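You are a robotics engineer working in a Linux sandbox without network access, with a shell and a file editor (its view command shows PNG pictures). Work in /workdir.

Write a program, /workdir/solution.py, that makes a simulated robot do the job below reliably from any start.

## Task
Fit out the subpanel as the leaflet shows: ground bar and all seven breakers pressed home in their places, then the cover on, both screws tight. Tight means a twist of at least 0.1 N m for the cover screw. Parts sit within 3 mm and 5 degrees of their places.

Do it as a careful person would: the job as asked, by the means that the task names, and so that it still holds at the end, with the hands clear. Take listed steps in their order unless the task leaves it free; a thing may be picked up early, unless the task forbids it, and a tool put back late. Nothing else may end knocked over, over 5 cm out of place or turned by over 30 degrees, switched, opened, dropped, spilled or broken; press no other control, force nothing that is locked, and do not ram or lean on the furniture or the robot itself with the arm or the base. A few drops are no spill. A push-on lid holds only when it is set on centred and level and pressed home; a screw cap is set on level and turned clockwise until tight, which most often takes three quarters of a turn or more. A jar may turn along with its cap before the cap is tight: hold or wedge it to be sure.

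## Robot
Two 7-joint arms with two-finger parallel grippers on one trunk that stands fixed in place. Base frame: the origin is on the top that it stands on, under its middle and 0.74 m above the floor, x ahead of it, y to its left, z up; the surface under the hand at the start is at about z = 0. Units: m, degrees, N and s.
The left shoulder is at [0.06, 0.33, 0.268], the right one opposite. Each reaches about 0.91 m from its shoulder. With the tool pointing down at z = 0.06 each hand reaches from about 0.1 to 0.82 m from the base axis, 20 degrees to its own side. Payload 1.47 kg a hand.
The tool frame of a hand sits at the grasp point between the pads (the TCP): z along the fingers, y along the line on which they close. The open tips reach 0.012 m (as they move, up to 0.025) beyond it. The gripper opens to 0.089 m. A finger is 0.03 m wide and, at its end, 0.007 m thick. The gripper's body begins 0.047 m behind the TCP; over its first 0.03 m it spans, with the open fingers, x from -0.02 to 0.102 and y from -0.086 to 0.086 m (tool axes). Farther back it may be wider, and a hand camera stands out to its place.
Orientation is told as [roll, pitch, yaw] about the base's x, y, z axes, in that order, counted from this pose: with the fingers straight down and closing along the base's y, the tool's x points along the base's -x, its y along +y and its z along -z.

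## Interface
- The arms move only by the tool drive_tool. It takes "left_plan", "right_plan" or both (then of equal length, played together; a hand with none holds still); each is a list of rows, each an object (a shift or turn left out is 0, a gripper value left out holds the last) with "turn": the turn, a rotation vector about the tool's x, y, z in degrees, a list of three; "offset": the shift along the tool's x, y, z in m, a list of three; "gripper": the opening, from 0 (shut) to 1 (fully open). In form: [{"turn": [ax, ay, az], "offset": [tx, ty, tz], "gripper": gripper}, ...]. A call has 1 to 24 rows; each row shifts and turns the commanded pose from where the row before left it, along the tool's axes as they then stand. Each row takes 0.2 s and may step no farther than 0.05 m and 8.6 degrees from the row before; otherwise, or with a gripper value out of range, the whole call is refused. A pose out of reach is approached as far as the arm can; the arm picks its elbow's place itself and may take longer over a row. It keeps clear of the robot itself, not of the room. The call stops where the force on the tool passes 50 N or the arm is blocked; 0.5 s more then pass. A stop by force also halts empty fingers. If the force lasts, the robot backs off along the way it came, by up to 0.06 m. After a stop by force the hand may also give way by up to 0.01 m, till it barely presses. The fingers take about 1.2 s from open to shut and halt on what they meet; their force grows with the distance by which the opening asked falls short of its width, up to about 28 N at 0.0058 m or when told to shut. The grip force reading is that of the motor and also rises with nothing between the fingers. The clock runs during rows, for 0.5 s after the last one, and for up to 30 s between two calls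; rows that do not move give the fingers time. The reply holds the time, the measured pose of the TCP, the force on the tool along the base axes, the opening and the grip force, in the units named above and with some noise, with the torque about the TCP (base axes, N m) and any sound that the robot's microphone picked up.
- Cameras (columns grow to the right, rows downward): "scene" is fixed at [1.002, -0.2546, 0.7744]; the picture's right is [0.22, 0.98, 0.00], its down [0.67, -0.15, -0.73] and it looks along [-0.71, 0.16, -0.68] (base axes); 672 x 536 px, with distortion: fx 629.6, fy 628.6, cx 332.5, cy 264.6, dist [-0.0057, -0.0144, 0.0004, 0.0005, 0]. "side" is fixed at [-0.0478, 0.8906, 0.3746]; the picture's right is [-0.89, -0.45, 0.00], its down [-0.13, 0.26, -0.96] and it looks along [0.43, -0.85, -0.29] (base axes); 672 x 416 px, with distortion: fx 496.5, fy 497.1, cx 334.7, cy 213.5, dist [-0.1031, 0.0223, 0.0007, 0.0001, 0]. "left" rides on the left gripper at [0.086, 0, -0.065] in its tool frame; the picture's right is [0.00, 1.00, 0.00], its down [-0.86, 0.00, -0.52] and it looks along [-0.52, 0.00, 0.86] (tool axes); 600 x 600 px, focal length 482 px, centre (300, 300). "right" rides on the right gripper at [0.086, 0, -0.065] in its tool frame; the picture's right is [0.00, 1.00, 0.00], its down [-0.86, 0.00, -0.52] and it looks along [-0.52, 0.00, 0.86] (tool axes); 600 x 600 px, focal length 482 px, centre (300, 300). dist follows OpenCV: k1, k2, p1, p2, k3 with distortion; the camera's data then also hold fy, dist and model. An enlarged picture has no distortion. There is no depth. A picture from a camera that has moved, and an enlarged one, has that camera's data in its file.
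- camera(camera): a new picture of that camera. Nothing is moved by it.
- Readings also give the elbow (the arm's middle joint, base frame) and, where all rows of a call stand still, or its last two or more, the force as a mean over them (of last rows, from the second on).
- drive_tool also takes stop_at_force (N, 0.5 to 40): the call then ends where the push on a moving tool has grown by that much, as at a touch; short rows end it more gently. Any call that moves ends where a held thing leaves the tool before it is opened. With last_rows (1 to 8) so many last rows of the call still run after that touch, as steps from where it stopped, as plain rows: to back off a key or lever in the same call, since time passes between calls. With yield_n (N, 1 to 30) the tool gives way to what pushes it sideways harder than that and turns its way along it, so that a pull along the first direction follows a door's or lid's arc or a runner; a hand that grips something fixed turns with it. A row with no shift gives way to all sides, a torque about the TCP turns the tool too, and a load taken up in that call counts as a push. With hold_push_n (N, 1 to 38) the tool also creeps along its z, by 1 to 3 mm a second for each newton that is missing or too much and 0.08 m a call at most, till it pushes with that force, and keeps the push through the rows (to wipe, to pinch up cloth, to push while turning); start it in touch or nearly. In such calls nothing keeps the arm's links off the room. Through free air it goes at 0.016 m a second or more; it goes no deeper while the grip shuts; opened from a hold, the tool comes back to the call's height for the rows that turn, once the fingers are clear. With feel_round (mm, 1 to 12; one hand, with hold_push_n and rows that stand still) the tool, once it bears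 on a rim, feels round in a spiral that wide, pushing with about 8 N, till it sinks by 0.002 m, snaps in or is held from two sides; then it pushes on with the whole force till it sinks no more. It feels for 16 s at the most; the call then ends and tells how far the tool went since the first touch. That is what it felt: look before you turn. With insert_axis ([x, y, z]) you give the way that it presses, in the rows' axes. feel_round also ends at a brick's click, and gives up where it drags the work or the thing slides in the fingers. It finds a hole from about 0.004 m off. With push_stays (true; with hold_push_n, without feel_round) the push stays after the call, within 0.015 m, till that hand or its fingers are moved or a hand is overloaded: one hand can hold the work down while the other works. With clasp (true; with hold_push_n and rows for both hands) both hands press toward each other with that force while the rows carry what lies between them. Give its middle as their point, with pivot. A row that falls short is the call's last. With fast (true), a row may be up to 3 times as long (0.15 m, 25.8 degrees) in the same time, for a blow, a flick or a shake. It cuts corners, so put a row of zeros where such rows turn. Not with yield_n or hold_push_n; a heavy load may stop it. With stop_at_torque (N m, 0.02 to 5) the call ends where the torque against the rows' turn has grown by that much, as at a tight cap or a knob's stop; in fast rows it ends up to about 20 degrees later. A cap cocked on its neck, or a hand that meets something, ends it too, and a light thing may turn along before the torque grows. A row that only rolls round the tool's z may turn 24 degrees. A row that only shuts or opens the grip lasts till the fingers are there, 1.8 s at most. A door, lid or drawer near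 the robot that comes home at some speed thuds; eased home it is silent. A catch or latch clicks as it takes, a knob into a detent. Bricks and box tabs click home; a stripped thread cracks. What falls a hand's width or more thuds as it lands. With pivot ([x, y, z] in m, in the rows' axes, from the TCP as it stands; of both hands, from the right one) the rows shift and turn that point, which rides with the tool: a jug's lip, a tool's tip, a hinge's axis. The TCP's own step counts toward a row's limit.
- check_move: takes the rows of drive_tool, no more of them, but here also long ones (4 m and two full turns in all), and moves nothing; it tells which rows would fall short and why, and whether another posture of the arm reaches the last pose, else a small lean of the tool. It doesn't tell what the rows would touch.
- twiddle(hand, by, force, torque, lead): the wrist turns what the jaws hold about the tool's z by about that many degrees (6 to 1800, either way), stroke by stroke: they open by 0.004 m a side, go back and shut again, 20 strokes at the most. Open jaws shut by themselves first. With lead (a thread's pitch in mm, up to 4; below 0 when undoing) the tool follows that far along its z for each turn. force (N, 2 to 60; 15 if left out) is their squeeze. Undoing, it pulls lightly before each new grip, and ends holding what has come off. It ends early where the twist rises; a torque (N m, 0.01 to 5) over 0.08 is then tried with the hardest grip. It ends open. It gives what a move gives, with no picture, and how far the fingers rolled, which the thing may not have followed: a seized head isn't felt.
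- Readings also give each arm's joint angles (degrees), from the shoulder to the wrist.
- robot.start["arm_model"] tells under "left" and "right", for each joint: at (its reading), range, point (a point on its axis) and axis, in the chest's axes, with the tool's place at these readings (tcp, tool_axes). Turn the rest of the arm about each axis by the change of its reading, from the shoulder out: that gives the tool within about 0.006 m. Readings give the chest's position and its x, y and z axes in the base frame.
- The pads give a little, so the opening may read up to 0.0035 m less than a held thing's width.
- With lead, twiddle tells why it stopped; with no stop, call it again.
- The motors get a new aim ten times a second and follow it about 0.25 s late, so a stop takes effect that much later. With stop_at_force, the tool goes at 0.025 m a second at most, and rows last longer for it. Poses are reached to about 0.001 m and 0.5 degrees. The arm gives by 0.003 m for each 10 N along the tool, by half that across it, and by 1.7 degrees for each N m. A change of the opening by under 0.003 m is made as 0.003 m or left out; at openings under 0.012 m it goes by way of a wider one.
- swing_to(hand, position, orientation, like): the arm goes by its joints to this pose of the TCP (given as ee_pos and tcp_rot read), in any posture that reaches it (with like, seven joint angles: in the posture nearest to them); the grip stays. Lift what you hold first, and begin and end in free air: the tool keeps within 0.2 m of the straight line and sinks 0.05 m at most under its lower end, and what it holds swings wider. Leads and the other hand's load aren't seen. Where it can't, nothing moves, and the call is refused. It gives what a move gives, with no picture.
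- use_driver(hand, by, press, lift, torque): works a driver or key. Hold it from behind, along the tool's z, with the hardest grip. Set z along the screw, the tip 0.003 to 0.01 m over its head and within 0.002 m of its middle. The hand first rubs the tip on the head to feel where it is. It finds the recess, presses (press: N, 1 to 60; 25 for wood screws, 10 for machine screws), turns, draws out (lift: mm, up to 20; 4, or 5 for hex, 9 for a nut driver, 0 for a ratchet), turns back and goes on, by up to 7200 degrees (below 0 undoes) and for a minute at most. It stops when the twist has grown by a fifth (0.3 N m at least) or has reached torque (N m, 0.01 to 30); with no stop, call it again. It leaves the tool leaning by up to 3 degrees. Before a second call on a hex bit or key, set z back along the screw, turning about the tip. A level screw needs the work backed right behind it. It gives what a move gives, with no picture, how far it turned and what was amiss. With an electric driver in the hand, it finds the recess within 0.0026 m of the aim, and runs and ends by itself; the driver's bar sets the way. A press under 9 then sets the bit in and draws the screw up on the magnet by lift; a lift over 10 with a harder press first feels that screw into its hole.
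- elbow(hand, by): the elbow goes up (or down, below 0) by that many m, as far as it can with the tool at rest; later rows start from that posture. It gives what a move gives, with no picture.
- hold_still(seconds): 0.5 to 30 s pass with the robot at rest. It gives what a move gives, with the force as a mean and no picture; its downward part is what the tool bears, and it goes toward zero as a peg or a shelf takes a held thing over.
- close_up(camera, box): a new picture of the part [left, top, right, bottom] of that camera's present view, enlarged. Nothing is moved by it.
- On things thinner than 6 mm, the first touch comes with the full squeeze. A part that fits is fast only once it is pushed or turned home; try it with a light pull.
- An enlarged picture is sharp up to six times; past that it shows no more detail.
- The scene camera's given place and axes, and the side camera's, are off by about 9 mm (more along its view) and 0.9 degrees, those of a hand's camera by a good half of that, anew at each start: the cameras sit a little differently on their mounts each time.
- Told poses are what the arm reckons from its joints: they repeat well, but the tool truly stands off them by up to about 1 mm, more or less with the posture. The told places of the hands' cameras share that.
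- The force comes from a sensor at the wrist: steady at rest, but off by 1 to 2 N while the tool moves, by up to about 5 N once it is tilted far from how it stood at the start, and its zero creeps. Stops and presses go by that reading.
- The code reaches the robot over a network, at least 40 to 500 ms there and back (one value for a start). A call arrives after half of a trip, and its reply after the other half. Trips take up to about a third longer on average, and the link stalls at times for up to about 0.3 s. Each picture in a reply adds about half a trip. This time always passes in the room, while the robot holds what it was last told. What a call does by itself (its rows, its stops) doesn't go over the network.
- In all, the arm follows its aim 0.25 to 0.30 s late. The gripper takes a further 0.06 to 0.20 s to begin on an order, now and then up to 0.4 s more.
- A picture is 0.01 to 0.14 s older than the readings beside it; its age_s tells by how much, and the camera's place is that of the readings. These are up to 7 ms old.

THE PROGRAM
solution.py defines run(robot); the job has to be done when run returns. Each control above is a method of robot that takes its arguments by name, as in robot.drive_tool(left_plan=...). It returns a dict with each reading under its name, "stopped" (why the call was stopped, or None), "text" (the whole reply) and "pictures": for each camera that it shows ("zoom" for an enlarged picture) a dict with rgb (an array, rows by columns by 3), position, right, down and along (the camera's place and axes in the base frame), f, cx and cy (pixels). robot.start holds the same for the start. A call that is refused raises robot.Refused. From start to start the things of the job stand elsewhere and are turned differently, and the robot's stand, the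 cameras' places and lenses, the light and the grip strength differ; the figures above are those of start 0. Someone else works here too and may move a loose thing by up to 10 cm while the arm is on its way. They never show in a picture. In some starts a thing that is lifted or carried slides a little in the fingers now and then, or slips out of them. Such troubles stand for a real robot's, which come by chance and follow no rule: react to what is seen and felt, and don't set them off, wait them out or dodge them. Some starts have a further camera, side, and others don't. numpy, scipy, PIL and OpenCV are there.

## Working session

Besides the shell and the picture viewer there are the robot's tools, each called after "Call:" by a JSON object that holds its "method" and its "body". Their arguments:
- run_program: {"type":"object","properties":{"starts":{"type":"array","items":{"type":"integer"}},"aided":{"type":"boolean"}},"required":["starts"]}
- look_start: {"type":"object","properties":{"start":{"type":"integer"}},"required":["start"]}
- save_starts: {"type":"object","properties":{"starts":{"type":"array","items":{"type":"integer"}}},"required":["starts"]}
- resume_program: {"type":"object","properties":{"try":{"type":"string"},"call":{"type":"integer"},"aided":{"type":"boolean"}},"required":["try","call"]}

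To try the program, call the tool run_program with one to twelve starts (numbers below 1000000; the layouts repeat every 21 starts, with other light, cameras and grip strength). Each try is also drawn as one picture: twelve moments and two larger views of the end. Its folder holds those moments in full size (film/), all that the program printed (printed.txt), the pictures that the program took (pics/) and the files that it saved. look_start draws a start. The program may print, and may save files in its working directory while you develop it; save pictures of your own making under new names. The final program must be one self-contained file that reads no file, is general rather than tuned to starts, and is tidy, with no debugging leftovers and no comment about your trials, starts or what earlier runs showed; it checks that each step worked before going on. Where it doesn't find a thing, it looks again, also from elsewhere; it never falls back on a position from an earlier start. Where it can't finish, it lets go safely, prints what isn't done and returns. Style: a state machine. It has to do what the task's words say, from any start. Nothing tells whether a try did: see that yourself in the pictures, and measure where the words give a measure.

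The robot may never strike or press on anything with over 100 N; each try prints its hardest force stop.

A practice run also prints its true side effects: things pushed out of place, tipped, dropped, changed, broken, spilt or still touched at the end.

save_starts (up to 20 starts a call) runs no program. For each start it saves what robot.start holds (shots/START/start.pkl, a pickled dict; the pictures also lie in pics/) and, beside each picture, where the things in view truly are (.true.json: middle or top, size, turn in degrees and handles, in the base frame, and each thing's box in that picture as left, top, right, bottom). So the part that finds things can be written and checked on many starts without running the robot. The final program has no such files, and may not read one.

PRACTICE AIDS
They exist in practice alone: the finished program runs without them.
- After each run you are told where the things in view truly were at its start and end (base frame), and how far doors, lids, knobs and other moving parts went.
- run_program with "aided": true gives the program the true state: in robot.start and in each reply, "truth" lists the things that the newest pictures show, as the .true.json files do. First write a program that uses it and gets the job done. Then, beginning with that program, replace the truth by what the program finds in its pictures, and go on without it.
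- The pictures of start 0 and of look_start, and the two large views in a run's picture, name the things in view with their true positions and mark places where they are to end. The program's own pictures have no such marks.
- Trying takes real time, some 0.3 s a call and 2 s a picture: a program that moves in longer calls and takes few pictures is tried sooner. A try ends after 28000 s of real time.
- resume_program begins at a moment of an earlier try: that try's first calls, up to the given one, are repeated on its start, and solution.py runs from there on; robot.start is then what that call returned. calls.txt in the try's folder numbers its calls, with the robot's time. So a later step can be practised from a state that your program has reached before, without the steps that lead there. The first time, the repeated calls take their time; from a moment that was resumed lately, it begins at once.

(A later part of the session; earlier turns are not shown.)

```bash
cd /workdir/dev/src; cat 42_search.py 43_hunt.py
```

```text
# ------------------------------------------------------------------------------------------------
# Searching pictures for things
# ------------------------------------------------------------------------------------------------

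class TopView:
    """A level grid over an area ([low, high] in x and y), onto which pictures are laid."""

    def __init__(self, area, height, cell):
        self.origin, self.cell = np.r_[area[0], height], cell
        self.size = tuple(np.round((np.asarray(area[1]) - area[0]) / cell).astype(int).tolist())

    def points(self, columns, rows):
        return self.origin + self.cell * np.stack([columns, rows, 0 * rows], -1)

    def lay(self, shot, image, blockers):
        """The image on the grid, and where on it no blocker is in front or behind."""
        camera = shot.camera
        lens = np.array([[shot.focal, 0, shot.centre[0] - 0.5], [0, shot.focal, shot.centre[1] - 0.5], [0, 0, 1]])
        grid = np.array([(self.cell, 0, 0), (0, self.cell, 0), self.origin - camera[:3, 3]]).T
        image = blurred(image, 0.4 * self.cell * shot.focal / max(camera[2, 3] - self.origin[2], 0.1))
        laid = cv2.warpPerspective(image, lens @ camera[:3, :3].T @ grid, self.size,
                                   flags=cv2.INTER_LINEAR | cv2.WARP_INVERSE_MAP, borderMode=cv2.BORDER_REPLICATE)
        stride = max(4 * MM / self.cell, 1.0)
        probes = self.points(*np.meshgrid(*(np.linspace(0, n - 1, int(n / stride)) for n in self.size)))
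        pixels = shot.project(probes)
        seen = shot.inside(pixels, 4)
        seen[seen] = shot.sees(shot.on_level(pixels[seen], 0.5 * MM), blockers)
        return laid, cv2.resize(seen.astype(np.float32), self.size) > 0.9


def screw_outline():
    """Its ends count most, as they tell a screw from a piece of a screwdriver's shaft."""
    corner = np.array([(-12, -2.5), (8, -2.5), (7.7, -5.2), (12, -5.2), (12, 5.2), (7.7, 5.2), (8, 2.5), (-12, 2.5)])
    corner = np.c_[corner, np.full(8, 5.5)] * MM
    spacings = np.array([2, 1, 2, 1.2, 2, 1, 2, 0.6]) * MM
    return np.vstack([line_marks(a, b, spacing, np.cross((0, 0, 1), b - a) / np.linalg.norm(b - a))
                      for a, b, spacing in zip(corner, np.roll(corner, -1, 0), spacings)])


class Outline(NamedTuple):
    """How a kind of thing is told from above."""
    marks: np.ndarray       # its level edges, with the way to the side where `feature` is higher
    cell: float
    yaws: range
    least: float            # the score from which a match counts
    lies: tuple = ()        # (axis upward, added yaw) of the poses that are then fitted and compared
    feature: str = "cool"


OUTLINES = {
    "panel": Outline(rectangle_marks(-82, 82, -135, 135, 58, 10, 1), 5 * MM, range(0, 180, 3), 0.6),
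    "cover": Outline(np.vstack([rectangle_marks(-86, 86, -139, 139, 2, 10, 1),
                                rectangle_marks(-21.7, 21.7, -112.5, 112.5, 2, 10, -1)]), 5 * MM, range(0, 180, 3), 0.45,
                     (("+z", 0), ("+z", 180))),
    "bar": Outline(rectangle_marks(-7, 7, -55, 55, 13, 4, 1), 2.5 * MM, range(0, 180, 4), 0.65,
                   (("+z", 0), ("-z", 0), ("+x", 0), ("-x", 0))),
    "screw": Outline(screw_outline(), 1.2 * MM, range(0, 360, 10), 0.6),
    "leaflet": Outline(line_marks((0, -0.21, 0), (0, 0.21, 0), 8 * MM, (1, 0, 0)), 5 * MM, range(-30, 31), 0.75),
    "block": Outline(np.vstack([rectangle_marks(-45, 45, -16, 16, 14, 5, 1), circle_marks(-22, 0, 14, 3.5, 12, -1),
                                circle_marks(22, 0, 14, 3.5, 12, -1)]), 2 * MM, range(0, 180, 5), 0.55, (), "bright"),
}


def match_outline(outline, shots, area, blockers, count):
    """The best places, as (score, x, y, yaw), where the pictures show this outline."""
    marks, cell = outline.marks, outline.cell
    reach = int(np.linalg.norm(marks[:, :2], axis=1).max() / cell) + 2
    view = TopView(area + [[-reach * cell], [reach * cell]], marks[0, 2], cell)
    total, views = 0, 0
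    for shot in shots:
        laid, seen = view.lay(shot, getattr(shot, outline.feature), blockers)
        slope = np.dstack(np.gradient(blurred(laid, 0.7))[::-1])
        total += seen[..., None] * slope / np.sqrt((slope ** 2).sum(-1, keepdims=True) + 0.03 ** 2)
        views += seen[..., None]
    field = (total / np.maximum(views, 1)).astype(np.float32)
    best, best_yaw = -1.0, 0
    for yaw in outline.yaws:
        spin = turn("z", yaw)[:2, :2].T
        columns, rows = np.round(marks[:, :2] @ spin / cell).astype(int).T + reach
        kernel = np.zeros((2 * reach + 1, 2 * reach + 1, 2), np.float32)
        np.add.at(kernel, (rows, columns), marks[:, 6:8] @ spin / len(marks))
        score = cv2.matchTemplate(field, kernel, cv2.TM_CCORR)
        best, best_yaw = np.maximum(score, best), np.where(score > best, yaw, best_yaw)
    found = []
    while len(found) < count and best.max() > outline.least:
        row, column = np.unravel_index(best.argmax(), best.shape)
        x, y, _ = view.points(column + reach, row + reach)
        found.append((float(best[row, column]), x, y, float(best_yaw[row, column])))
        cv2.circle(best, (int(column), int(row)), reach, -1.0, -1)
    return found


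def ramp(value, width):
    return np.clip(value / width, -1, 1)


def breaker_evidence(shot, colour):
    """For each pixel, from -1 to 1: is it a breaker's dark body, and is it a cap of this colour?"""
    red, green, blue = np.moveaxis(shot.level, -1, 0)
    tests = {"red": (red - green - 0.55, 0.5 - green + blue), "yellow": (2 * green - red - blue - 0.45, red - green + 0.1),
             "blue": (blue - red - 0.38, blue - green - 0.12), "green": (green - red - 0.22, green - blue - 0.1)}
    cap = ramp(np.minimum(*tests[colour]), 0.1)
    body = ramp(shot.inky - np.percentile(shot.inky[::4, ::4], 25) - 0.75, 0.35)
    return np.dstack([np.minimum(body, -cap), cap])


def silhouette(shape, T, shot, view, origin, size):
    """Where a breaker's dark parts and its cap would show on a patch of the grid."""
    mask = np.zeros((size, size, 2), np.float32)
    corners = shot.on_level(shot.project(apply(T, corners_of(shape.boxes))), view.origin[2])
    corners = np.round(16 * ((corners - view.origin)[..., :2] / view.cell - origin)).astype(np.int32)
    eye_height = (shot.camera[:3, 3] - T[:3, 3]) @ T[:3, 2]
    for k in np.argsort(-np.abs(np.clip(eye_height, *shape.boxes[:, :, 2].T) - eye_height)):
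        cv2.fillConvexPoly(mask, cv2.convexHull(corners[k]), (0, 1) if k == 1 else (1, 0), shift=4)
    return mask


def agreement(colour, T, shots, blockers):
    """From -1 to 1: how well the pictures' colours bear out a breaker at this pose."""
    shape = SHAPES[colour]
    middle = apply(T, shape.middle)
    view = TopView(middle[:2] + [[-0.07], [0.07]], middle[2], 1 * MM)
    total, area = np.zeros(2), np.zeros(2)
    for shot in shots:
        laid, seen = view.lay(shot, breaker_evidence(shot, colour), blockers)
        mask = silhouette(shape, T, shot, view, 0, len(laid)) * seen[..., None]
        total += (mask * laid).sum((0, 1))
        area += mask.sum((0, 1))
    return total / np.maximum(area, 300)


def rough_breakers(colour, cap, shot, blockers, count=3):
    """The resting poses that best explain the colours round a cap seen at this place."""
    shape, size, slack = SHAPES[colour], 72, 6
    view = TopView(cap[:2] + [[-0.084], [0.084]], cap[2], 2 * MM)
    laid, seen = view.lay(shot, breaker_evidence(shot, colour), blockers)
    laid = laid * seen[..., None] * np.float32((1, 3))
    found = []
    for up, yaws in (("-y", 360), ("+z", 180), ("+x", 360)):
        lies = []
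        for yaw in range(0, yaws, 10):
            T = shape.resting(up, yaw=yaw)
            centre = apply(T, shape.boxes[1].mean(0))
            T = shift(*shot.on_level(shot.project(cap), centre[2]) - centre) @ T
            scores = cv2.matchTemplate(laid, silhouette(shape, T, shot, view, slack, size), cv2.TM_CCORR)
            _, score, _, place = cv2.minMaxLoc(scores)
            lies.append((score, shift(*(np.array(place) - slack) * view.cell) @ T))
        found += [lie for k, lie in enumerate(lies) if lie[0] >= max(lies[k - 1][0], lies[(k + 1) % len(lies)][0])]
    return [T for _, T in sorted(found, key=lambda lie: -lie[0])[:count]]


def find_breakers(colour, shots, area, others):
    """The poses of the breakers of this colour that rest in the area."""
    shape, blockers = SHAPES[colour], Solids(others)
    view = TopView(area, 0.025, 2 * MM)
    caps = []
    for shot in shots:
        laid, seen = view.lay(shot, breaker_evidence(shot, colour)[..., 1], blockers)
        _, _, stats, centres = cv2.connectedComponentsWithStats(np.uint8(seen & (laid > 0)))
        caps += [(view.points(*centre), shot) for cells, centre in zip(stats[1:, 4], centres[1:]) if 60 < cells < 1500]
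    found = []
    for cap, shot in sorted(caps, key=lambda c: np.linalg.norm(c[1].project(c[0]) - c[1].size / 2)):
        if Solids([(T, shape.boxes) for T in found]).hide(shot.on_level(shot.project(cap[None]), 0), shot.camera[:3, 3])[0]:
            continue
        witnesses = [s for s in shots if s.sees(cap[None], blockers)[0]]
        fits = [fit(shape, T, witnesses, others=others, radii=NEAR) for T in rough_breakers(colour, cap, shot, blockers)]
        T, share = max(fits, key=lambda result: result[1])
        colours = agreement(colour, T, witnesses, blockers)
        if share + colours.min() / 2 > 0.62:
            found.append(T)
    return found


def search(kind, shots, area, others, count=1):
    """The things of this kind that the pictures show in the area, the clearest first."""
    shape, outline = SHAPES[kind], OUTLINES.get(kind)
    if outline is None:
        poses = find_breakers(kind, shots, area, others)
    else:
        poses = []
        for _, x, y, yaw in match_outline(outline, shots, area, Solids(others), count + 2 * bool(outline.lies)):
            lies = [shape.resting(up, x, y, yaw + more) for up, more in outline.lies]
            T, share = best_fit(shape, lies, shots, others) if lies else (shape.resting("+z", x, y, yaw), 1.0)
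            if share > outline.least:
                poses.append(T)
    things = [Thing(kind, T) for T in poses[:count]]
    for thing in things:
        thing.settle(shots, others)
    return things


def clutter_near(place, shot, known):
    """Boxes round whatever the picture shows near this place that is neither bench nor a known thing."""
    view = TopView(place[:2] + [[-0.11], [0.11]], 1 * MM, 2 * MM)
    laid, seen = view.lay(shot, np.dstack([shot.inky, shot.level[..., 0] - shot.bright, shot.bright]), Solids(known))
    seen = cv2.erode(np.uint8(seen), np.ones((5, 5)))
    if not seen.any():
        return []
    inky, redness, bright = np.moveaxis(laid - np.median(laid[seen > 0], axis=0), -1, 0)
    foreign = seen * np.uint8((inky > 0.6) | ((redness > 0.35) & (bright > -0.8)))
    _, labels, stats, _ = cv2.connectedComponentsWithStats(foreign)
    foreign *= stats[labels, 4] > 18
    thick = cv2.morphologyEx(foreign, cv2.MORPH_OPEN, np.ones((7, 7)))
    boxes = []
    for mask, height in ((foreign - thick, 0.013), (thick, 0.033)):
        for row, cells in enumerate(np.maximum(mask[0::2], mask[1::2])):
            for first, last in np.flatnonzero(np.diff(np.r_[0, cells, 0])).reshape(-1, 2):
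                corners = view.points(np.array([first, last]) - 0.5, 2 * row + np.array([-0.5, 1.5]))
                boxes.append(np.c_[corners[:, :2], (0, height)])
    return boxes
# ------------------------------------------------------------------------------------------------
# Finding a thing that may lie in any way, from several sides
# ------------------------------------------------------------------------------------------------

def box_skin(box, spacing, tone, weight=1.0):
    """Rows of [point, normal times area, tone] spread over the faces of a box."""
    size = box[1] - box[0]
    counts = np.ceil(size / (spacing * MM)).astype(int)
    rows = []
    for axis, side in itertools.product(range(3), (0, 1)):
        shares = [[side] if k == axis else (np.arange(count) + 0.5) / count for k, count in enumerate(counts)]
        points = box[0] + np.array(list(itertools.product(*shares))) * size
        facing = np.eye(3)[axis] * (2 * side - 1) * weight * size.prod() / size[axis] / len(points)
        rows.append(np.c_[points, np.tile(np.r_[facing, tone], (len(points), 1))])
    return np.vstack(rows)


def rod_skin(radius, low, high, rings):
    """The same for an upright cylinder (mm)."""
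    rows = []
    for angle, ring in itertools.product(np.arange(8) * np.pi / 4, np.arange(rings) + 0.5):
        outward = np.array((np.cos(angle + ring), np.sin(angle + ring), 0))
        area = np.pi * radius / 4 * (high - low) / rings
        rows.append(np.r_[radius * outward + (0, 0, low + ring / rings * (high - low)), area * MM * outward, 0])
        rows += [np.r_[0.8 * radius * outward + (0, 0, z), 0, 0, way * np.pi * radius ** 2 / 8 * MM, 0]
                 for z, way in ((low, -1), (high, 1)) if ring < 1]
    return np.array(rows) * MM


def skin_of(kind):
    """Points on a thing's surface. Tone 0 is that of its most telling colour."""
    boxes = SHAPES[kind].boxes
    if kind in BREAKERS:
        return np.vstack([box_skin(boxes[0], 15, 1, 0.35), box_skin(boxes[1], 8, 0), box_skin(boxes[2], 10, 1)])
    if kind == "screw":
        return np.vstack([rod_skin(2.7, 0, 20, 8), rod_skin(5.4, 20, 23.8, 2)])
    if kind == "bar":
        return box_skin(boxes[0], 6, 0)
    return np.vstack([box_skin(box, 30, 0) for box in boxes[:-1]] + [box_skin(boxes[-1], 10, 1, 3)])


def tones_of(kind, shot, per_mm):
    """For each pixel and tone, from -1 to 1: does the picture show it?"""
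    if kind in BREAKERS:
        return breaker_evidence(shot, kind)[..., ::-1]
    dark = ramp(shot.inky - np.percentile(shot.inky[::4, ::4], 25) - 1.2, 0.35)
    cool = ramp(shot.cool - np.percentile(shot.cool[::4, ::4], 15) - 0.2, 0.12)
    grey = np.minimum(cool, -dark)

    def standing_out(measure, within):
        return measure - np.maximum(blurred(measure, within * per_mm), -0.5) - 0.5

    if kind == "bar":           # in the panel's shade it is dark, yet lighter than what is round it
        lighter = ramp(blurred(shot.bright, 0.5 * per_mm) - blurred(shot.bright, 10 * per_mm) - 0.05, 0.1)
        grey = np.maximum(standing_out(grey, 14), np.minimum(lighter, cool))
    elif kind == "screw":       # on the grey cover, only its glints give it away
        glints = blurred(np.abs(blurred(shot.bright, 0.3 * per_mm) - blurred(shot.bright, 1.2 * per_mm)), per_mm)
        on_grey = blurred(grey, 8 * per_mm) > 0.2
        grey = np.where(on_grey, standing_out(ramp(glints - 0.025, 0.015), 5), standing_out(grey, 5))
    return np.dstack([grey, dark])


def directions(count):
    """Unit vectors spread evenly over the sphere."""
    z, angle = np.linspace(-1, 1, count + 2)[1:-1], np.arange(count) * np.pi * (3 - 5 ** 0.5)
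    return np.c_[np.sqrt(1 - z ** 2) * np.cos(angle), np.sqrt(1 - z ** 2) * np.sin(angle), z]


SIGHTS = directions(400)


@functools.cache
def probes_of(kind):
    """A thing's skin, and for each of the SIGHTS the share of each of its points and the edge marks in view."""
    shape, skin = SHAPES[kind], skin_of(kind)
    own, areas, marks = Solids([(np.eye(4), shape.boxes)]), [], []
    for sight in SIGHTS:
        areas.append(np.maximum(skin[:, 3:6] @ sight, 0) * ~own.hide(skin[:, :3], sight))
        shown = shape.marks_from(shape.middle + 0.3 * sight)
        shown = shown[~own.hide(shown[:, :3], sight), :6]
        marks.append(shown[np.linspace(0, len(shown) - 1, 90).astype(int)])
    areas = np.array(areas) / np.sum(areas, axis=1).mean()
    return np.float32(skin[areas.any(0)]), np.float32(areas[:, areas.any(0)]), np.float32(marks)


class Witness:
    """A picture, made ready to rate many poses of one kind of thing at once."""

    def __init__(self, kind, shot, place, *known):
        self.kind, self.shot, self.camera = kind, shot, shot.camera
        self.per_mm = shot.focal * MM / np.linalg.norm(place - self.camera[:3, 3])
        rays = shot.rays(np.dstack(np.meshgrid(*((np.arange(150) + 0.5) * size / 150 for size in shot.size))))
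        depth = np.min([np.full((150, 150), 9), *(solids.first_hit(self.camera[:3, 3], rays) for solids in known)], axis=0)
        self.depth = cv2.resize(np.float32(depth), tuple(shot.size.tolist()), interpolation=cv2.INTER_NEAREST)
        self.tones = np.ascontiguousarray(tones_of(kind, shot, self.per_mm), np.float32)
        level = blurred(shot.level, max(0.3 * self.per_mm, 0.5))
        across, down = np.gradient(level, axis=1), np.gradient(level, axis=0)
        strength = (across ** 2 + down ** 2).sum(-1, keepdims=True) + 3 * (0.025 / max(self.per_mm / 2, 1)) ** 2
        self.edges = np.dstack([(across ** 2 - down ** 2).sum(-1), 2 * (across * down).sum(-1)]) / strength
        self.focus(1.0)

    def focus(self, blur):
        """Blur the picture's measures by this many mm."""
        self.soft_tones = blurred(self.tones, 0.5 * blur * self.per_mm)
        edges = blurred(self.edges, 0.5 * blur * self.per_mm) * np.sqrt(max(blur, 1))
        self.soft_edges = np.dstack([edges, np.ones_like(edges[..., 0])]).astype(np.float32)

    def lookup(self, image, local):
        """The image at points given in the camera's frame; zero where something known hides them."""
        pixels = local[..., :2] / np.maximum(local[..., 2:], 0.01) * self.shot.focal + self.shot.centre
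        seen = self.shot.inside(pixels) & (sample(self.depth, pixels) > local[..., 2] - 4 * MM)
        return sample(image, pixels) * seen[..., None]

    def rate(self, poses):
        """For each pose: how well the colours bear it out, how well the edges do, and how much of it is in view."""
        skin, areas, marks = probes_of(self.kind)
        T = np.float32(inverse(self.camera) @ poses)
        turned, moved = T[:, :3, :3].transpose(0, 2, 1), T[:, None, :3, 3]
        sight = ((-(turned @ T[:, :3, 3:])[..., 0] - SHAPES[self.kind].middle) @ SIGHTS.T).argmax(1)
        tones = self.lookup(self.soft_tones, skin[:, :3] @ turned + moved)
        colours = np.where(skin[:, 6] == 0, tones[..., 0], tones[..., 1]) * areas[sight]
        points, along = marks[sight, :, :3] @ turned + moved, marks[sight, :, 3:] @ turned
        u, v = np.moveaxis(along[..., :2] * points[..., 2:] - points[..., :2] * along[..., 2:], -1, 0)
        edges = self.lookup(self.soft_edges, points)
        aligned = (edges[..., 0] * (v * v - u * u) - edges[..., 1] * 2 * u * v) / (u * u + v * v + 1e-4)
        return np.c_[colours.sum(1), aligned.mean(1), edges[..., 2].mean(1)]


def held_screw(shot, T):
    """The pose of a screw in the fingers. One picture doesn't tell its distance, so it is sought across the view."""
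    middle = pose(shot.tool[:3, :3], apply(T, SHAPES["screw"].middle))
    witness = Witness("screw", shot, middle[:3, 3])
    witness.focus(0.4)
    across = np.cross((0, 1, 0), apply(inverse(middle), shot.camera[:3, 3]))
    across /= np.linalg.norm(across)
    slides, sides, tilts = np.mgrid[-7:7.1:0.2, -1:1.1:0.25, -12:13:4].reshape(3, -1)
    steps = np.tile(np.eye(4), (len(slides), 1, 1))
    steps[:, :3, :3] = Rotation.from_rotvec(np.outer(tilts, (0, 1, 0)), degrees=True).as_matrix()
    steps[:, :3, 3] = (np.outer(slides, across) + np.outer(sides, (0, 1, 0))) * MM
    poses = middle @ steps @ inverse(middle) @ T
    scores = witness.rate(poses)[:, 1] - 0.004 * np.abs(slides) - 0.01 * np.abs(tilts)
    return poses[scores.argmax()] if scores.max() > 0.42 else T


def screw_height(shots, panels, seat):
    """How far a screw stands above its seat, or None if the hole is empty. Each picture has its own pose of the panel."""
    steps, total = np.mgrid[-1:1.1:0.25, -1:1.1:0.25, -0.5:11:0.5].reshape(3, -1).T, 0
    for shot, panel in zip(shots, panels):
        poses = np.tile(panel[0] @ seat, (len(steps), 1, 1))
        witness = Witness("screw", shot, poses[0, :3, 3] + (0, 0, 0.025), Solids([panel]), shot.robot)
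        witness.focus(0.4)
        poses[:, :3, 3] += steps * MM
        total += witness.rate(poses)
    scores = total[:, 1] / np.maximum(total[:, 2], 0.3) - 0.03 * np.hypot(*steps[:, :2].T)
    return steps[scores.argmax(), 2] * MM if scores.max() > 0.38 else None


LEAST_RATING = {"screw": (0.3, 0.36), "bar": (0.15, 0.6), "cover": (0.0, 0.5)}        # of colours and of edges
FLAT = np.array((1, 1, 0, 0, 0, 1))     # the steps that leave a thing lying as it does


class Hunt:
    """A random search of an area for the pose of a thing that several pictures bear out best."""

    def __init__(self, kind, shots, area, robot, things):
        self.kind, self.shape, self.dice = kind, SHAPES[kind], np.random.default_rng(0)
        self.skin, self.area, self.shots, self.others = probes_of(kind)[0], area, shots, robot + things
        self.witnesses = [Witness(kind, shot, np.r_[area.mean(0), 0.03], Solids(self.others), shot.robot) for shot in shots]
        self.ground = TopView(area + [[-self.shape.radius], [self.shape.radius]], 1.0, 1.5 * MM)
        above = self.ground.points(*np.meshgrid(*map(np.arange, self.ground.size)))
        self.heights = np.float32(np.maximum(1 - Solids(things).first_hit(above, np.broadcast_to((0, 0, -1), above.shape)), 0))

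    def level_under(self, points):
        """The height of the bench, or of what is known to stand on it."""
        return sample(self.heights, (points[..., :2] - self.ground.origin[:2]) / self.ground.cell + 0.5)

    def rate(self, poses):
        points = self.skin[:, :3] @ poses[:, :3, :3].transpose(0, 2, 1) + poses[:, None, :3, 3]
        sunk = np.clip((self.level_under(points) - points[..., 2]) / (4 * MM) - 0.5, 0, 1).mean(1)
        return np.mean([witness.rate(poses)[:, :2].sum(1) for witness in self.witnesses], axis=0) - 3 * sunk

    def telling_points(self, poses):
        """For each pose, the way from its origin to some point of the telling colour."""
        return np.einsum("nij,nj->ni", poses[:, :3, :3], self.dice.choice(self.skin[self.skin[:, 6] == 0, :3], len(poses)))

    def anyhow(self, count=20000):
        """Poses, turned at random, that have a point of the telling colour where most pictures show that."""
        places = self.dice.uniform(np.r_[self.area[0], 0], np.r_[self.area[1], 0.05], (400, 1000, 3))
        places[..., 2] *= min(self.shape.radius / 0.03, 2.0)
        places[..., 2] += self.level_under(places)
        votes = np.mean([witness.lookup(witness.tones, apply(inverse(witness.camera), places))[..., 0]
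                         for witness in self.witnesses], axis=0)
        chance = np.exp(7 * votes.ravel().astype(float))
        angles = self.dice.uniform((0, np.cos(np.radians(self.shape.steepest)), 0), (2 * np.pi, 1, 2 * np.pi), (count, 3))
        angles[:, 1] = np.arccos(angles[:, 1])
        poses = np.tile(np.eye(4), (count, 1, 1))
        poses[:, :3, :3] = Rotation.from_euler("ZYZ", angles).as_matrix()
        poses[:, :3, 3] = self.dice.choice(places.reshape(-1, 3), count, p=chance / chance.sum()) - self.telling_points(poses)
        return poses

    def climb(self, poses, free=1):
        """Let the poses take random steps uphill, ever fewer of them on ever sharper pictures. Gives the best."""
        size = min(self.shape.radius / 0.05, 1.5)
        for count, blur, rounds in ((600, 8, 12), (250, 4, 25), (80, 2, 50), (25, 1, 80)):
            for witness in self.witnesses:
                witness.focus(blur * size)
            scores = np.concatenate([self.rate(poses[k:k + 2000]) for k in range(0, len(poses), 2000)])
            best = np.argsort(-scores)[:count]
            poses, scores, count = poses[best], scores[best], len(best)
            for _ in range(rounds):
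                steps = self.dice.normal(size=(count, 6)) * self.dice.uniform(0.1, 1, (count, 1)) ** 2 * free * blur * size * MM
                pivots, tried = self.telling_points(poses), poses.copy()
                spins = Rotation.from_rotvec(3 * steps[:, 3:] / self.shape.radius).as_matrix()
                tried[:, :3, :3] = spins @ poses[:, :3, :3]
                tried[:, :3, 3] += 1.5 * steps[:, :3] + pivots - np.einsum("nij,nj->ni", spins, pivots)
                rated = self.rate(tried)
                better = rated > scores
                poses[better], scores[better] = tried[better], rated[better]
        return self.shape.plain(poses[scores.argmax()])

    def polish(self, T, free=1):
        """The best pose near this one, or None if the pictures don't bear that out."""
        T = self.climb(np.repeat(self.shape.lookalikes(T) if free is not FLAT else [T], 20, axis=0), free)
        if self.kind != "screw":
            sigma = spread(4, 4, 4, 5, 5, 5) * np.maximum(free, 0.01)
            T = fit(self.shape, T, self.shots, sigma, radii=WIDE if self.kind == "cover" else NEAR, others=self.others)[0]
        colours, edges, views = self.support(T)
        least = LEAST_RATING.get(self.kind, (0.48, 0.5))
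        return T if colours > least[0] and edges > least[1] and views > 0.4 * min(len(self.shots), 3) else None

    def support(self, T):
        """How well colours and edges bear out this pose, and in how many pictures it is in view."""
        for witness in self.witnesses:
            witness.focus(min(self.shape.radius / 0.05, 1.0))
        poses = np.array([T @ shift(z=z) for z in (0, -0.02, 0.02)])
        (colours, edges, views), *beyond = sum(witness.rate(poses) for witness in self.witnesses)
        if self.kind == "screw":        # a piece of a screwdriver's shaft would go on at one end
            colours -= max(beyond[0][0], beyond[1][0])
        return colours / max(views, 0.1), edges / max(views, 0.1), views

    def find(self):
        """The thing, or None. If it nearly rests on something level, it is taken to do so."""
        attempts = (self.polish(self.climb(self.anyhow())) for _ in range(3))
        T = next((T for T in attempts if T is not None), None)
        if T is None:
            return None
        thing = Thing(self.kind, T)
        rest = raised(self.shape.settled(T), float(self.level_under(apply(T, self.skin[None, :, :3])).max()))
        if np.abs(apply(rest, self.skin[:, :3]) - apply(T, self.skin[:, :3])).max() < 1.9 * MM:
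            thing.T = rest if self.kind == "screw" else best_fit(self.shape, self.shape.lookalikes(rest), self.shots, self.others)[0]
        thing.settle(self.shots, self.others)
        return thing
```

```bash
cd /workdir/dev/src; cat 45_world.py 48_grasps.py 50_hand.py
```

```text
# ------------------------------------------------------------------------------------------------
# What is known of the bench
# ------------------------------------------------------------------------------------------------

def column(radius, low, high):
    """Three boxes that enclose an upright cylinder (mm)."""
    return np.array([box_mm(-a * radius, a * radius, -b * radius, b * radius, low, high)
                     for a, b in ((1, 0.5), (0.5, 1), (0.87, 0.87))])


def slab(height):
    return np.eye(4), [box_mm(-400, 1100, -1400, 1400, -100, height / MM)]


TRUNK = [(np.eye(4), np.vstack([column(50, 0, 75), [box_mm(-110, 85, -30, 30, 70, 125)]])),
         (shift(z=0.1) @ turn("y", -12), column(26, 0, 900))]
ARM_BASE = np.vstack([column(64, 0, 15), column(52, 0, 150), column(44, 150, 340), [box_mm(-105, 0, -35, 35, 0, 75)]])
SHOULDER = column(105, 160, 380)
PATCH = 0.16        # half the width of what is searched at a time


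class World:
    def __init__(self, shoulders):
        self.robot = TRUNK + [(shift(*shoulder[:2]), ARM_BASE) for shoulder in shoulders]
        self.panel = self.leaflet = None
        self.loose = []

    def things(self):
        return [thing for thing in (self.panel, self.leaflet) if thing] + self.loose

    def all_of(self, kind):
        return [thing for thing in self.loose if thing.kind == kind]

    def work_area(self):
        y = self.panel.T[1, 3]
        return np.array([(-0.04, y - 0.5), (0.71, y + 0.55)])

    def over_panel(self, place):
        return (np.abs(apply(inverse(self.panel.T), place)[:2]) < (0.086, 0.139)).all()

    def patches(self, first):
        """The middles of patches that cover the work area, beginning at `first` or else at the panel."""
        low, high = self.work_area() + [[0.13], [-0.13]]
        grid = [np.array((x, y, 0.02)) for x in np.linspace(low[0], high[0], 3) for y in np.linspace(low[1], high[1], 4)]
        first = np.r_[(self.panel.middle if first is None else first)[:2], 0.02]
        return [first] + sorted(grid, key=lambda place: np.linalg.norm(place - first))

    def blockers(self, without=None):
        """What may stand between a camera and the bench."""
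        return self.robot + [thing.solid for thing in self.things() if thing is not without]

    def hunt(self, kind, shots, place, reach, without=None, more=()):
        """A search of these pictures for a thing that lies within reach of the place."""
        things = [thing.solid for thing in self.things() if thing is not without]
        return Hunt(kind, shots, place[:2] + [[-reach], [reach]], self.robot, things + list(more))

    def keep_out(self):
        """Space that belongs to the neighbouring work, or that has not been looked at yet."""
        if self.leaflet is None:
            return [box_mm(0, 1100, -1400, 1400, 0, 150), box_mm(470, 1100, -1400, 1400, 0, 270)]
        y = self.panel.T[1, 3] / MM
        return [box_mm(730, 1100, -1400, y + 280, 0, 250), box_mm(130, 730, -1400, y - 530, 0, 150),
                box_mm(500, 730, -1400, y - 480, 0, 270)]

    def obstacles(self, without=None):
        return [(np.eye(4), self.keep_out())] + self.blockers(without)



# ------------------------------------------------------------------------------------------------
# The ways to hold each part
# ------------------------------------------------------------------------------------------------

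class Grasp(NamedTuple):
    G: np.ndarray           # the tool's pose in the thing's frame
    width: float
    cost: float = 0.0
    play: float = 0.014     # by how much the fingers open beyond the width
    slack: float = 0.004    # by how much a good hold may differ from the width

    @property
    def opening(self):
        return min(self.width + self.play, OPEN)


def pinches(closing, width, centre, approaches, depths, cost=0.0, aside=0.0):
    """Grasps across an axis, in mm and degrees, with the camera on either side.

    The `approaches` are turns about that axis, counted from straight down (from y, if it is z).
    The tips end `depths` past the centre and `aside` from it. A shallower hold costs more.
    """
    y, first = np.eye(3)["xyz".index(closing)], np.array((0, 1, 0) if closing == "z" else (0, 0, -1))
    grasps = []
    for angle, depth in itertools.product(approaches, depths):
        z = turn(closing, angle)[:3, :3] @ first
        x = np.cross(y, z)
        G = pose(np.array([x, y, z]).T, (np.array(centre) + depth * z + aside * x) * MM - tip_reach(width * MM) * z)
        grasps += [Grasp(G @ turn("z", way), width * MM, cost + 0.3 * depths.index(depth)) for way in (0, 180)]
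    return grasps


def breaker_grasps(shape):
    """Final: by the ends of the cap, tips on the shoulders and clear of the slot before."""
    thickness = np.ptp(shape.bounds[:, 1]) / MM
    final = pinches("x", 40, (0, -3.5, 45.2), [0], [0])
    sideways = [angle + lean for angle in (90, 270) for lean in (0, -15, 15, -30, 30, -45, 45)]
    upright = [angle + lean for angle in (0, 180) for lean in (0, -15, 15, -30, 30)]
    others = (pinches("x", 74, (0, 0, 23), [0, 180] + sideways, [2, -3, -thickness / 4 - 2])
              + pinches("y", thickness, (0, 0, 23), range(0, 360, 30), [0, -10])
              + pinches("z", 59.8, (14, 0, 29.9), [0, 180], [2, -3], 1.0)
              + [grasp for x in (-37, 37) for grasp in pinches("z", 45, (x, 0, 22.5), upright, [2, -3], 2.0)])
    return final, others


def low_pinches(lying, place, yaws, width, cost, slack=0.004):
    """Grasps for a tight spot: the lowest corners of the leaning fingers take a lying thing at `place` (mm)."""
    grasps = []
    for yaw, (lean, aside), way in itertools.product(yaws, ((0, 5), (15, 6), (30, 2.5), (44, 0)), (0, 180)):
        T = (shift(place[0] * MM, place[1] * MM, 1.2 * MM) @ turn("z", yaw) @ shift(x=aside * MM) @ turn("y", lean)
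             @ shift(x=-15 * MM, z=tip_reach(width * MM)) @ turn("z", way) @ DOWN)
        grasps.append(Grasp(inverse(lying) @ T, width * MM, cost, slack=slack))
    return grasps


def bar_grasps(shape):
    """Final: by its top alone, since the fingers are too thick to follow it down beside the panel's wall."""
    final = pinches("x", 12, (0, 0, 8.5), [0], [0])
    others = pinches("x", 12, (0, 0, 8), [90, 270], [-33], 1.0) + pinches("z", 16, (0, 0, 8), [0, 180], [-33], 1.0)
    for y in (0, -20, 20, -38, 38):
        others += pinches("x", 12, (0, y, 8), [0, 180], [6], abs(y) / 70)
        others += pinches("z", 16, (0, y, 8), [90, 270], [4.3], abs(y) / 70)
    for (up, width), end in itertools.product((("+z", 12), ("-z", 12), ("+x", 16), ("-x", 16)), (-1, 1)):
        others += low_pinches(shape.resting(up), (0, 47 * end), [90 * end], width, 3.0)
    return final, others


def screw_grasps(shape):
    """It is picked by the head with the shank standing out, taken by the shank, then by the head from behind.

    All three close the same way, since a head that is taken askew stays askew.
    """
    final = pinches("y", 10.5, (0, 0, 15), [0], [0])
    others = pinches("y", 5.2, (0, 0, 10), [180], [0])
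    for lean in (0, 10, 20):
        others += pinches("y", 10.5, (0, 0, 22), [-81.3 - lean], [4.5, 3.6, 2.7], lean / 20, -10.5)
    lying = shape.resting("+z")
    for place, yaws, width, cost in (((10, 0), (0, 180), 10.5, 1.0), ((-3, 0), (0, 180), 5.2, 1.5),
                                     ((0, 0), (90, 270), 24, 1.5), ((4, 0), (-25, 25, 155, 205), 18, 3.0)):
        others += low_pinches(lying, place, yaws, width, cost, max(width - 3, 3) * MM)
    return final, others


@functools.cache
def makeshift_grasps(kind):
    """For a part that has come to lie in a tight spot: any hold by a good bit of the pads, from any side."""
    boxes, dice = SHAPES[kind].boxes, np.random.default_rng(0)
    zones = [(0, boxes[0]), (2, boxes[0])] if kind == "bar" else []      # closing axis, and the box that is pinched
    if kind in BREAKERS:
        zones = [(0, boxes[0]), (0, boxes[1]), (1, boxes[0]), (1, boxes[1]), (2, boxes[0]),
                 (2, boxes[1] * [(1, 1, 0), (1, 1, 1)])]
    pad = np.mgrid[-14:15:2, 0:1, -19:0:2].reshape(3, -1).T * MM
    grasps = []
    for axis, box in zones:
        width, rims = box[1, axis] - box[0, axis], box + [[-0.012], [0.012]]
        rims[:, axis] = box[:, axis].mean()
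        for grasp in pinches("xyz"[axis], width / MM, (0, 0, 0), dice.uniform(0, 360, 7000 // len(zones)), [0]):
            G = shift(*dice.uniform(*rims)) @ grasp.G
            touched = apply(G, pad + (0, 0, tip_reach(width)))
            touched = touched[((touched > box[0]) & (touched < box[1])).all(1)]
            if len(touched) >= 10:
                lever = np.linalg.norm(touched.mean(0) - boxes[0].mean(0))
                grasps.append(Grasp(G, width, 3 + 40 * lever + 30 / len(touched)))
    return grasps


DRAWN_BACK = np.array([shift(z=-z) for z in (0, 0.012, 0.025, 0.045)])


class Holds:
    """A part's grasps: the `final` ones in which it can be fitted, and the `others`."""

    def __init__(self, shape, final, others=(), give=0.005):
        own = Solids([(np.eye(4), shape.boxes)])
        self.final, self.give = final, give
        self.others = [grasp for grasp in others
                       if own.gap_to_boxes(grasp.G @ DRAWN_BACK, hand_boxes(grasp.width + 2 * MM)).min() > 0]

    def is_final(self, grasp):
        """Whether this is a final grasp, even if the part has slid out of it by up to `give`."""
        tips = shift(z=tip_reach(grasp.width))
        offsets = [inverse(final.G @ tips) @ grasp.G @ tips for final in self.final]
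        return any(np.hypot(*T[:2, 3]) < 7 * MM and -self.give < T[2, 3] < 4 * MM and angle_between(T, np.eye(4)) < 12
                   for T in offsets)


def beside(held, grasps, gap=3 * MM):
    """Those grasps that the other hand can take while one holds, and that let that one draw back."""
    staying = Solids([(held.G, hand_boxes(held.width))])
    leaving = Solids([(held.G @ back, hand_boxes(held.opening)) for back in DRAWN_BACK])
    free = []
    for (width, opening), alike in itertools.groupby(grasps, lambda grasp: (grasp.width, grasp.opening)):
        alike = list(alike)
        poses = np.array([grasp.G for grasp in alike])
        coming = staying.gap_to_boxes((poses[:, None] @ DRAWN_BACK).reshape(-1, 4, 4), hand_boxes(opening), 2 * gap)
        gaps = np.hstack([coming.reshape(len(alike), -1), leaving.gap_to_boxes(poses, hand_boxes(width), 2 * gap)])
        free += itertools.compress(alike, gaps.min(1) > gap)
    return free


HOLDS = {colour: Holds(SHAPES[colour], *breaker_grasps(SHAPES[colour]), give=0.009) for colour in BREAKERS}
HOLDS["bar"] = Holds(SHAPES["bar"], *bar_grasps(SHAPES["bar"]))
HOLDS["screw"] = Holds(SHAPES["screw"], *screw_grasps(SHAPES["screw"]))
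HOLDS["cover"] = Holds(SHAPES["cover"], [grasp for lean in (0, -15, 15, -30, 30) for grasp in pinches(
    "x", 13.5, (45, 0, 7.5 + 13 * np.sin(np.radians(abs(lean)))), [lean], [0], abs(lean) / 15)], give=0.009)
# ------------------------------------------------------------------------------------------------
# The robot's controls
# ------------------------------------------------------------------------------------------------

class Setback(Exception):
    """A step did not work as planned; the state machine looks again and tries anew."""


class Refusal(Setback):
    """The robot has refused a call, and nothing has moved."""


class Link:
    """Calls the robot and keeps its latest readings."""

    def __init__(self, robot):
        self.robot = robot
        self.readings = dict(robot.start)
        self.snaps = 0      # how often something was heard to snap home

    def call(self, control, **arguments):
        try:
            reply = getattr(self.robot, control)(**arguments)
        except self.robot.Refused as refusal:
            raise Refusal(f"{control} was refused: {refusal}") from None
        if "time_s" in reply:
            self.readings = reply
        self.snaps += any(line.startswith("heard") and ("snap" in line or "click" in line) for line in reply["text"].splitlines())
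        return reply


def rows_through(poses):
    """The rows for drive_tool that lead from each of these poses to the next."""
    moves = [inverse(a) @ b for a, b in itertools.pairwise(poses)]
    return [{"offset": move[:3, 3].tolist(), "turn": Rotation.from_matrix(move[:3, :3]).as_rotvec(degrees=True).tolist()}
            for move in moves]


class Hand:
    """One arm with its gripper and camera."""

    def __init__(self, link, name):
        self.link, self.name = link, name
        self.arm = Arm(name, link.robot.start)
        self.mount = CAMERA_MOUNT.copy()

    def reading(self, key):
        return np.array(self.link.readings[f"{self.name}_{key}"], float)

    @property
    def tool(self):
        return shift(*self.reading("ee_pos")) @ turn("xyz", self.reading("tcp_rot")) @ DOWN

    @property
    def q(self):
        return np.radians(self.reading("joint angles"))

    @property
    def opening(self):
        return float(self.reading("opening"))

    def drive(self, rows, **options):
        return self.link.call("drive_tool", **{f"{self.name}_plan": rows}, **options)

    def along(self, poses, **options):
        """Lead the tool through these poses. Gives the reason if the move was stopped."""
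        rows = rows_through([self.tool, *poses])
        for first in range(0, len(rows), 24):
            stopped = self.drive(rows[first:first + 24], **options)["stopped"]
            if stopped:
                return stopped
        return None

    def line(self, target, step=0.03, **options):
        here = self.tool
        count = int(max(distance(here, target) / step, angle_between(here, target) / 7.5)) + 1
        return self.along([between(here, target, (k + 1) / count) for k in range(count)], **options)

    def swing(self, q):
        """Go to a posture by the joints or, if the robot refuses that, lead the tool along the same way."""
        T = self.arm.layout(q[None])[0][0]
        angles = Rotation.from_matrix((T @ DOWN)[:3, :3]).as_euler("xyz", degrees=True)
        try:
            stopped = self.link.call("swing_to", hand=self.name, position=T[:3, 3].tolist(),
                                     orientation=angles.tolist(), like=np.degrees(q).tolist())["stopped"]
        except Refusal:
            stride = int(np.abs(q - self.q).sum()) + 1
            path = self.arm.layout(np.linspace(self.q, q, 16 * stride + 1))[0]
            if "fall short" in self.link.call("check_move", **{f"{self.name}_plan": rows_through(path[::stride])})["text"]:
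                raise
            stopped = self.along(path[1:], stop_at_force=20.0)
        if stopped:
            raise Setback(f"the {self.name} arm was stopped on its way: {stopped}")

    def grip(self, opening):
        return self.drive([{"gripper": float(np.clip(opening / OPEN, 0, 1))}])

    def rest(self, seconds=0.5):
        return self.link.call("hold_still", seconds=seconds)

    def in_view(self):
        """Parts of the robot, other than the fingers, that may show in a picture."""
        return []

    def look(self, at=None, span=None):
        """A picture; with `at` and `span` (m), enlarged round that place."""
        if at is not None:
            local = apply(inverse(self.tool @ self.mount), at)
            focal = self.link.robot.start["pictures"][self.name]["f"]
            half = float(np.clip(focal * span / 2 / local[2], 50, 300))
            middle = np.clip(300 + focal * local[:2] / local[2], half, 600 - half)
            box = np.round(np.r_[middle - half, middle + half]).astype(int).tolist()
            picture = self.link.call("close_up", camera=self.name, box=box)["pictures"]["zoom"]
        else:
            picture = self.link.call("camera", camera=self.name)["pictures"][self.name]
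        return Shot(picture, self, self.reading("ee_pos"), self.opening, self.in_view())
```

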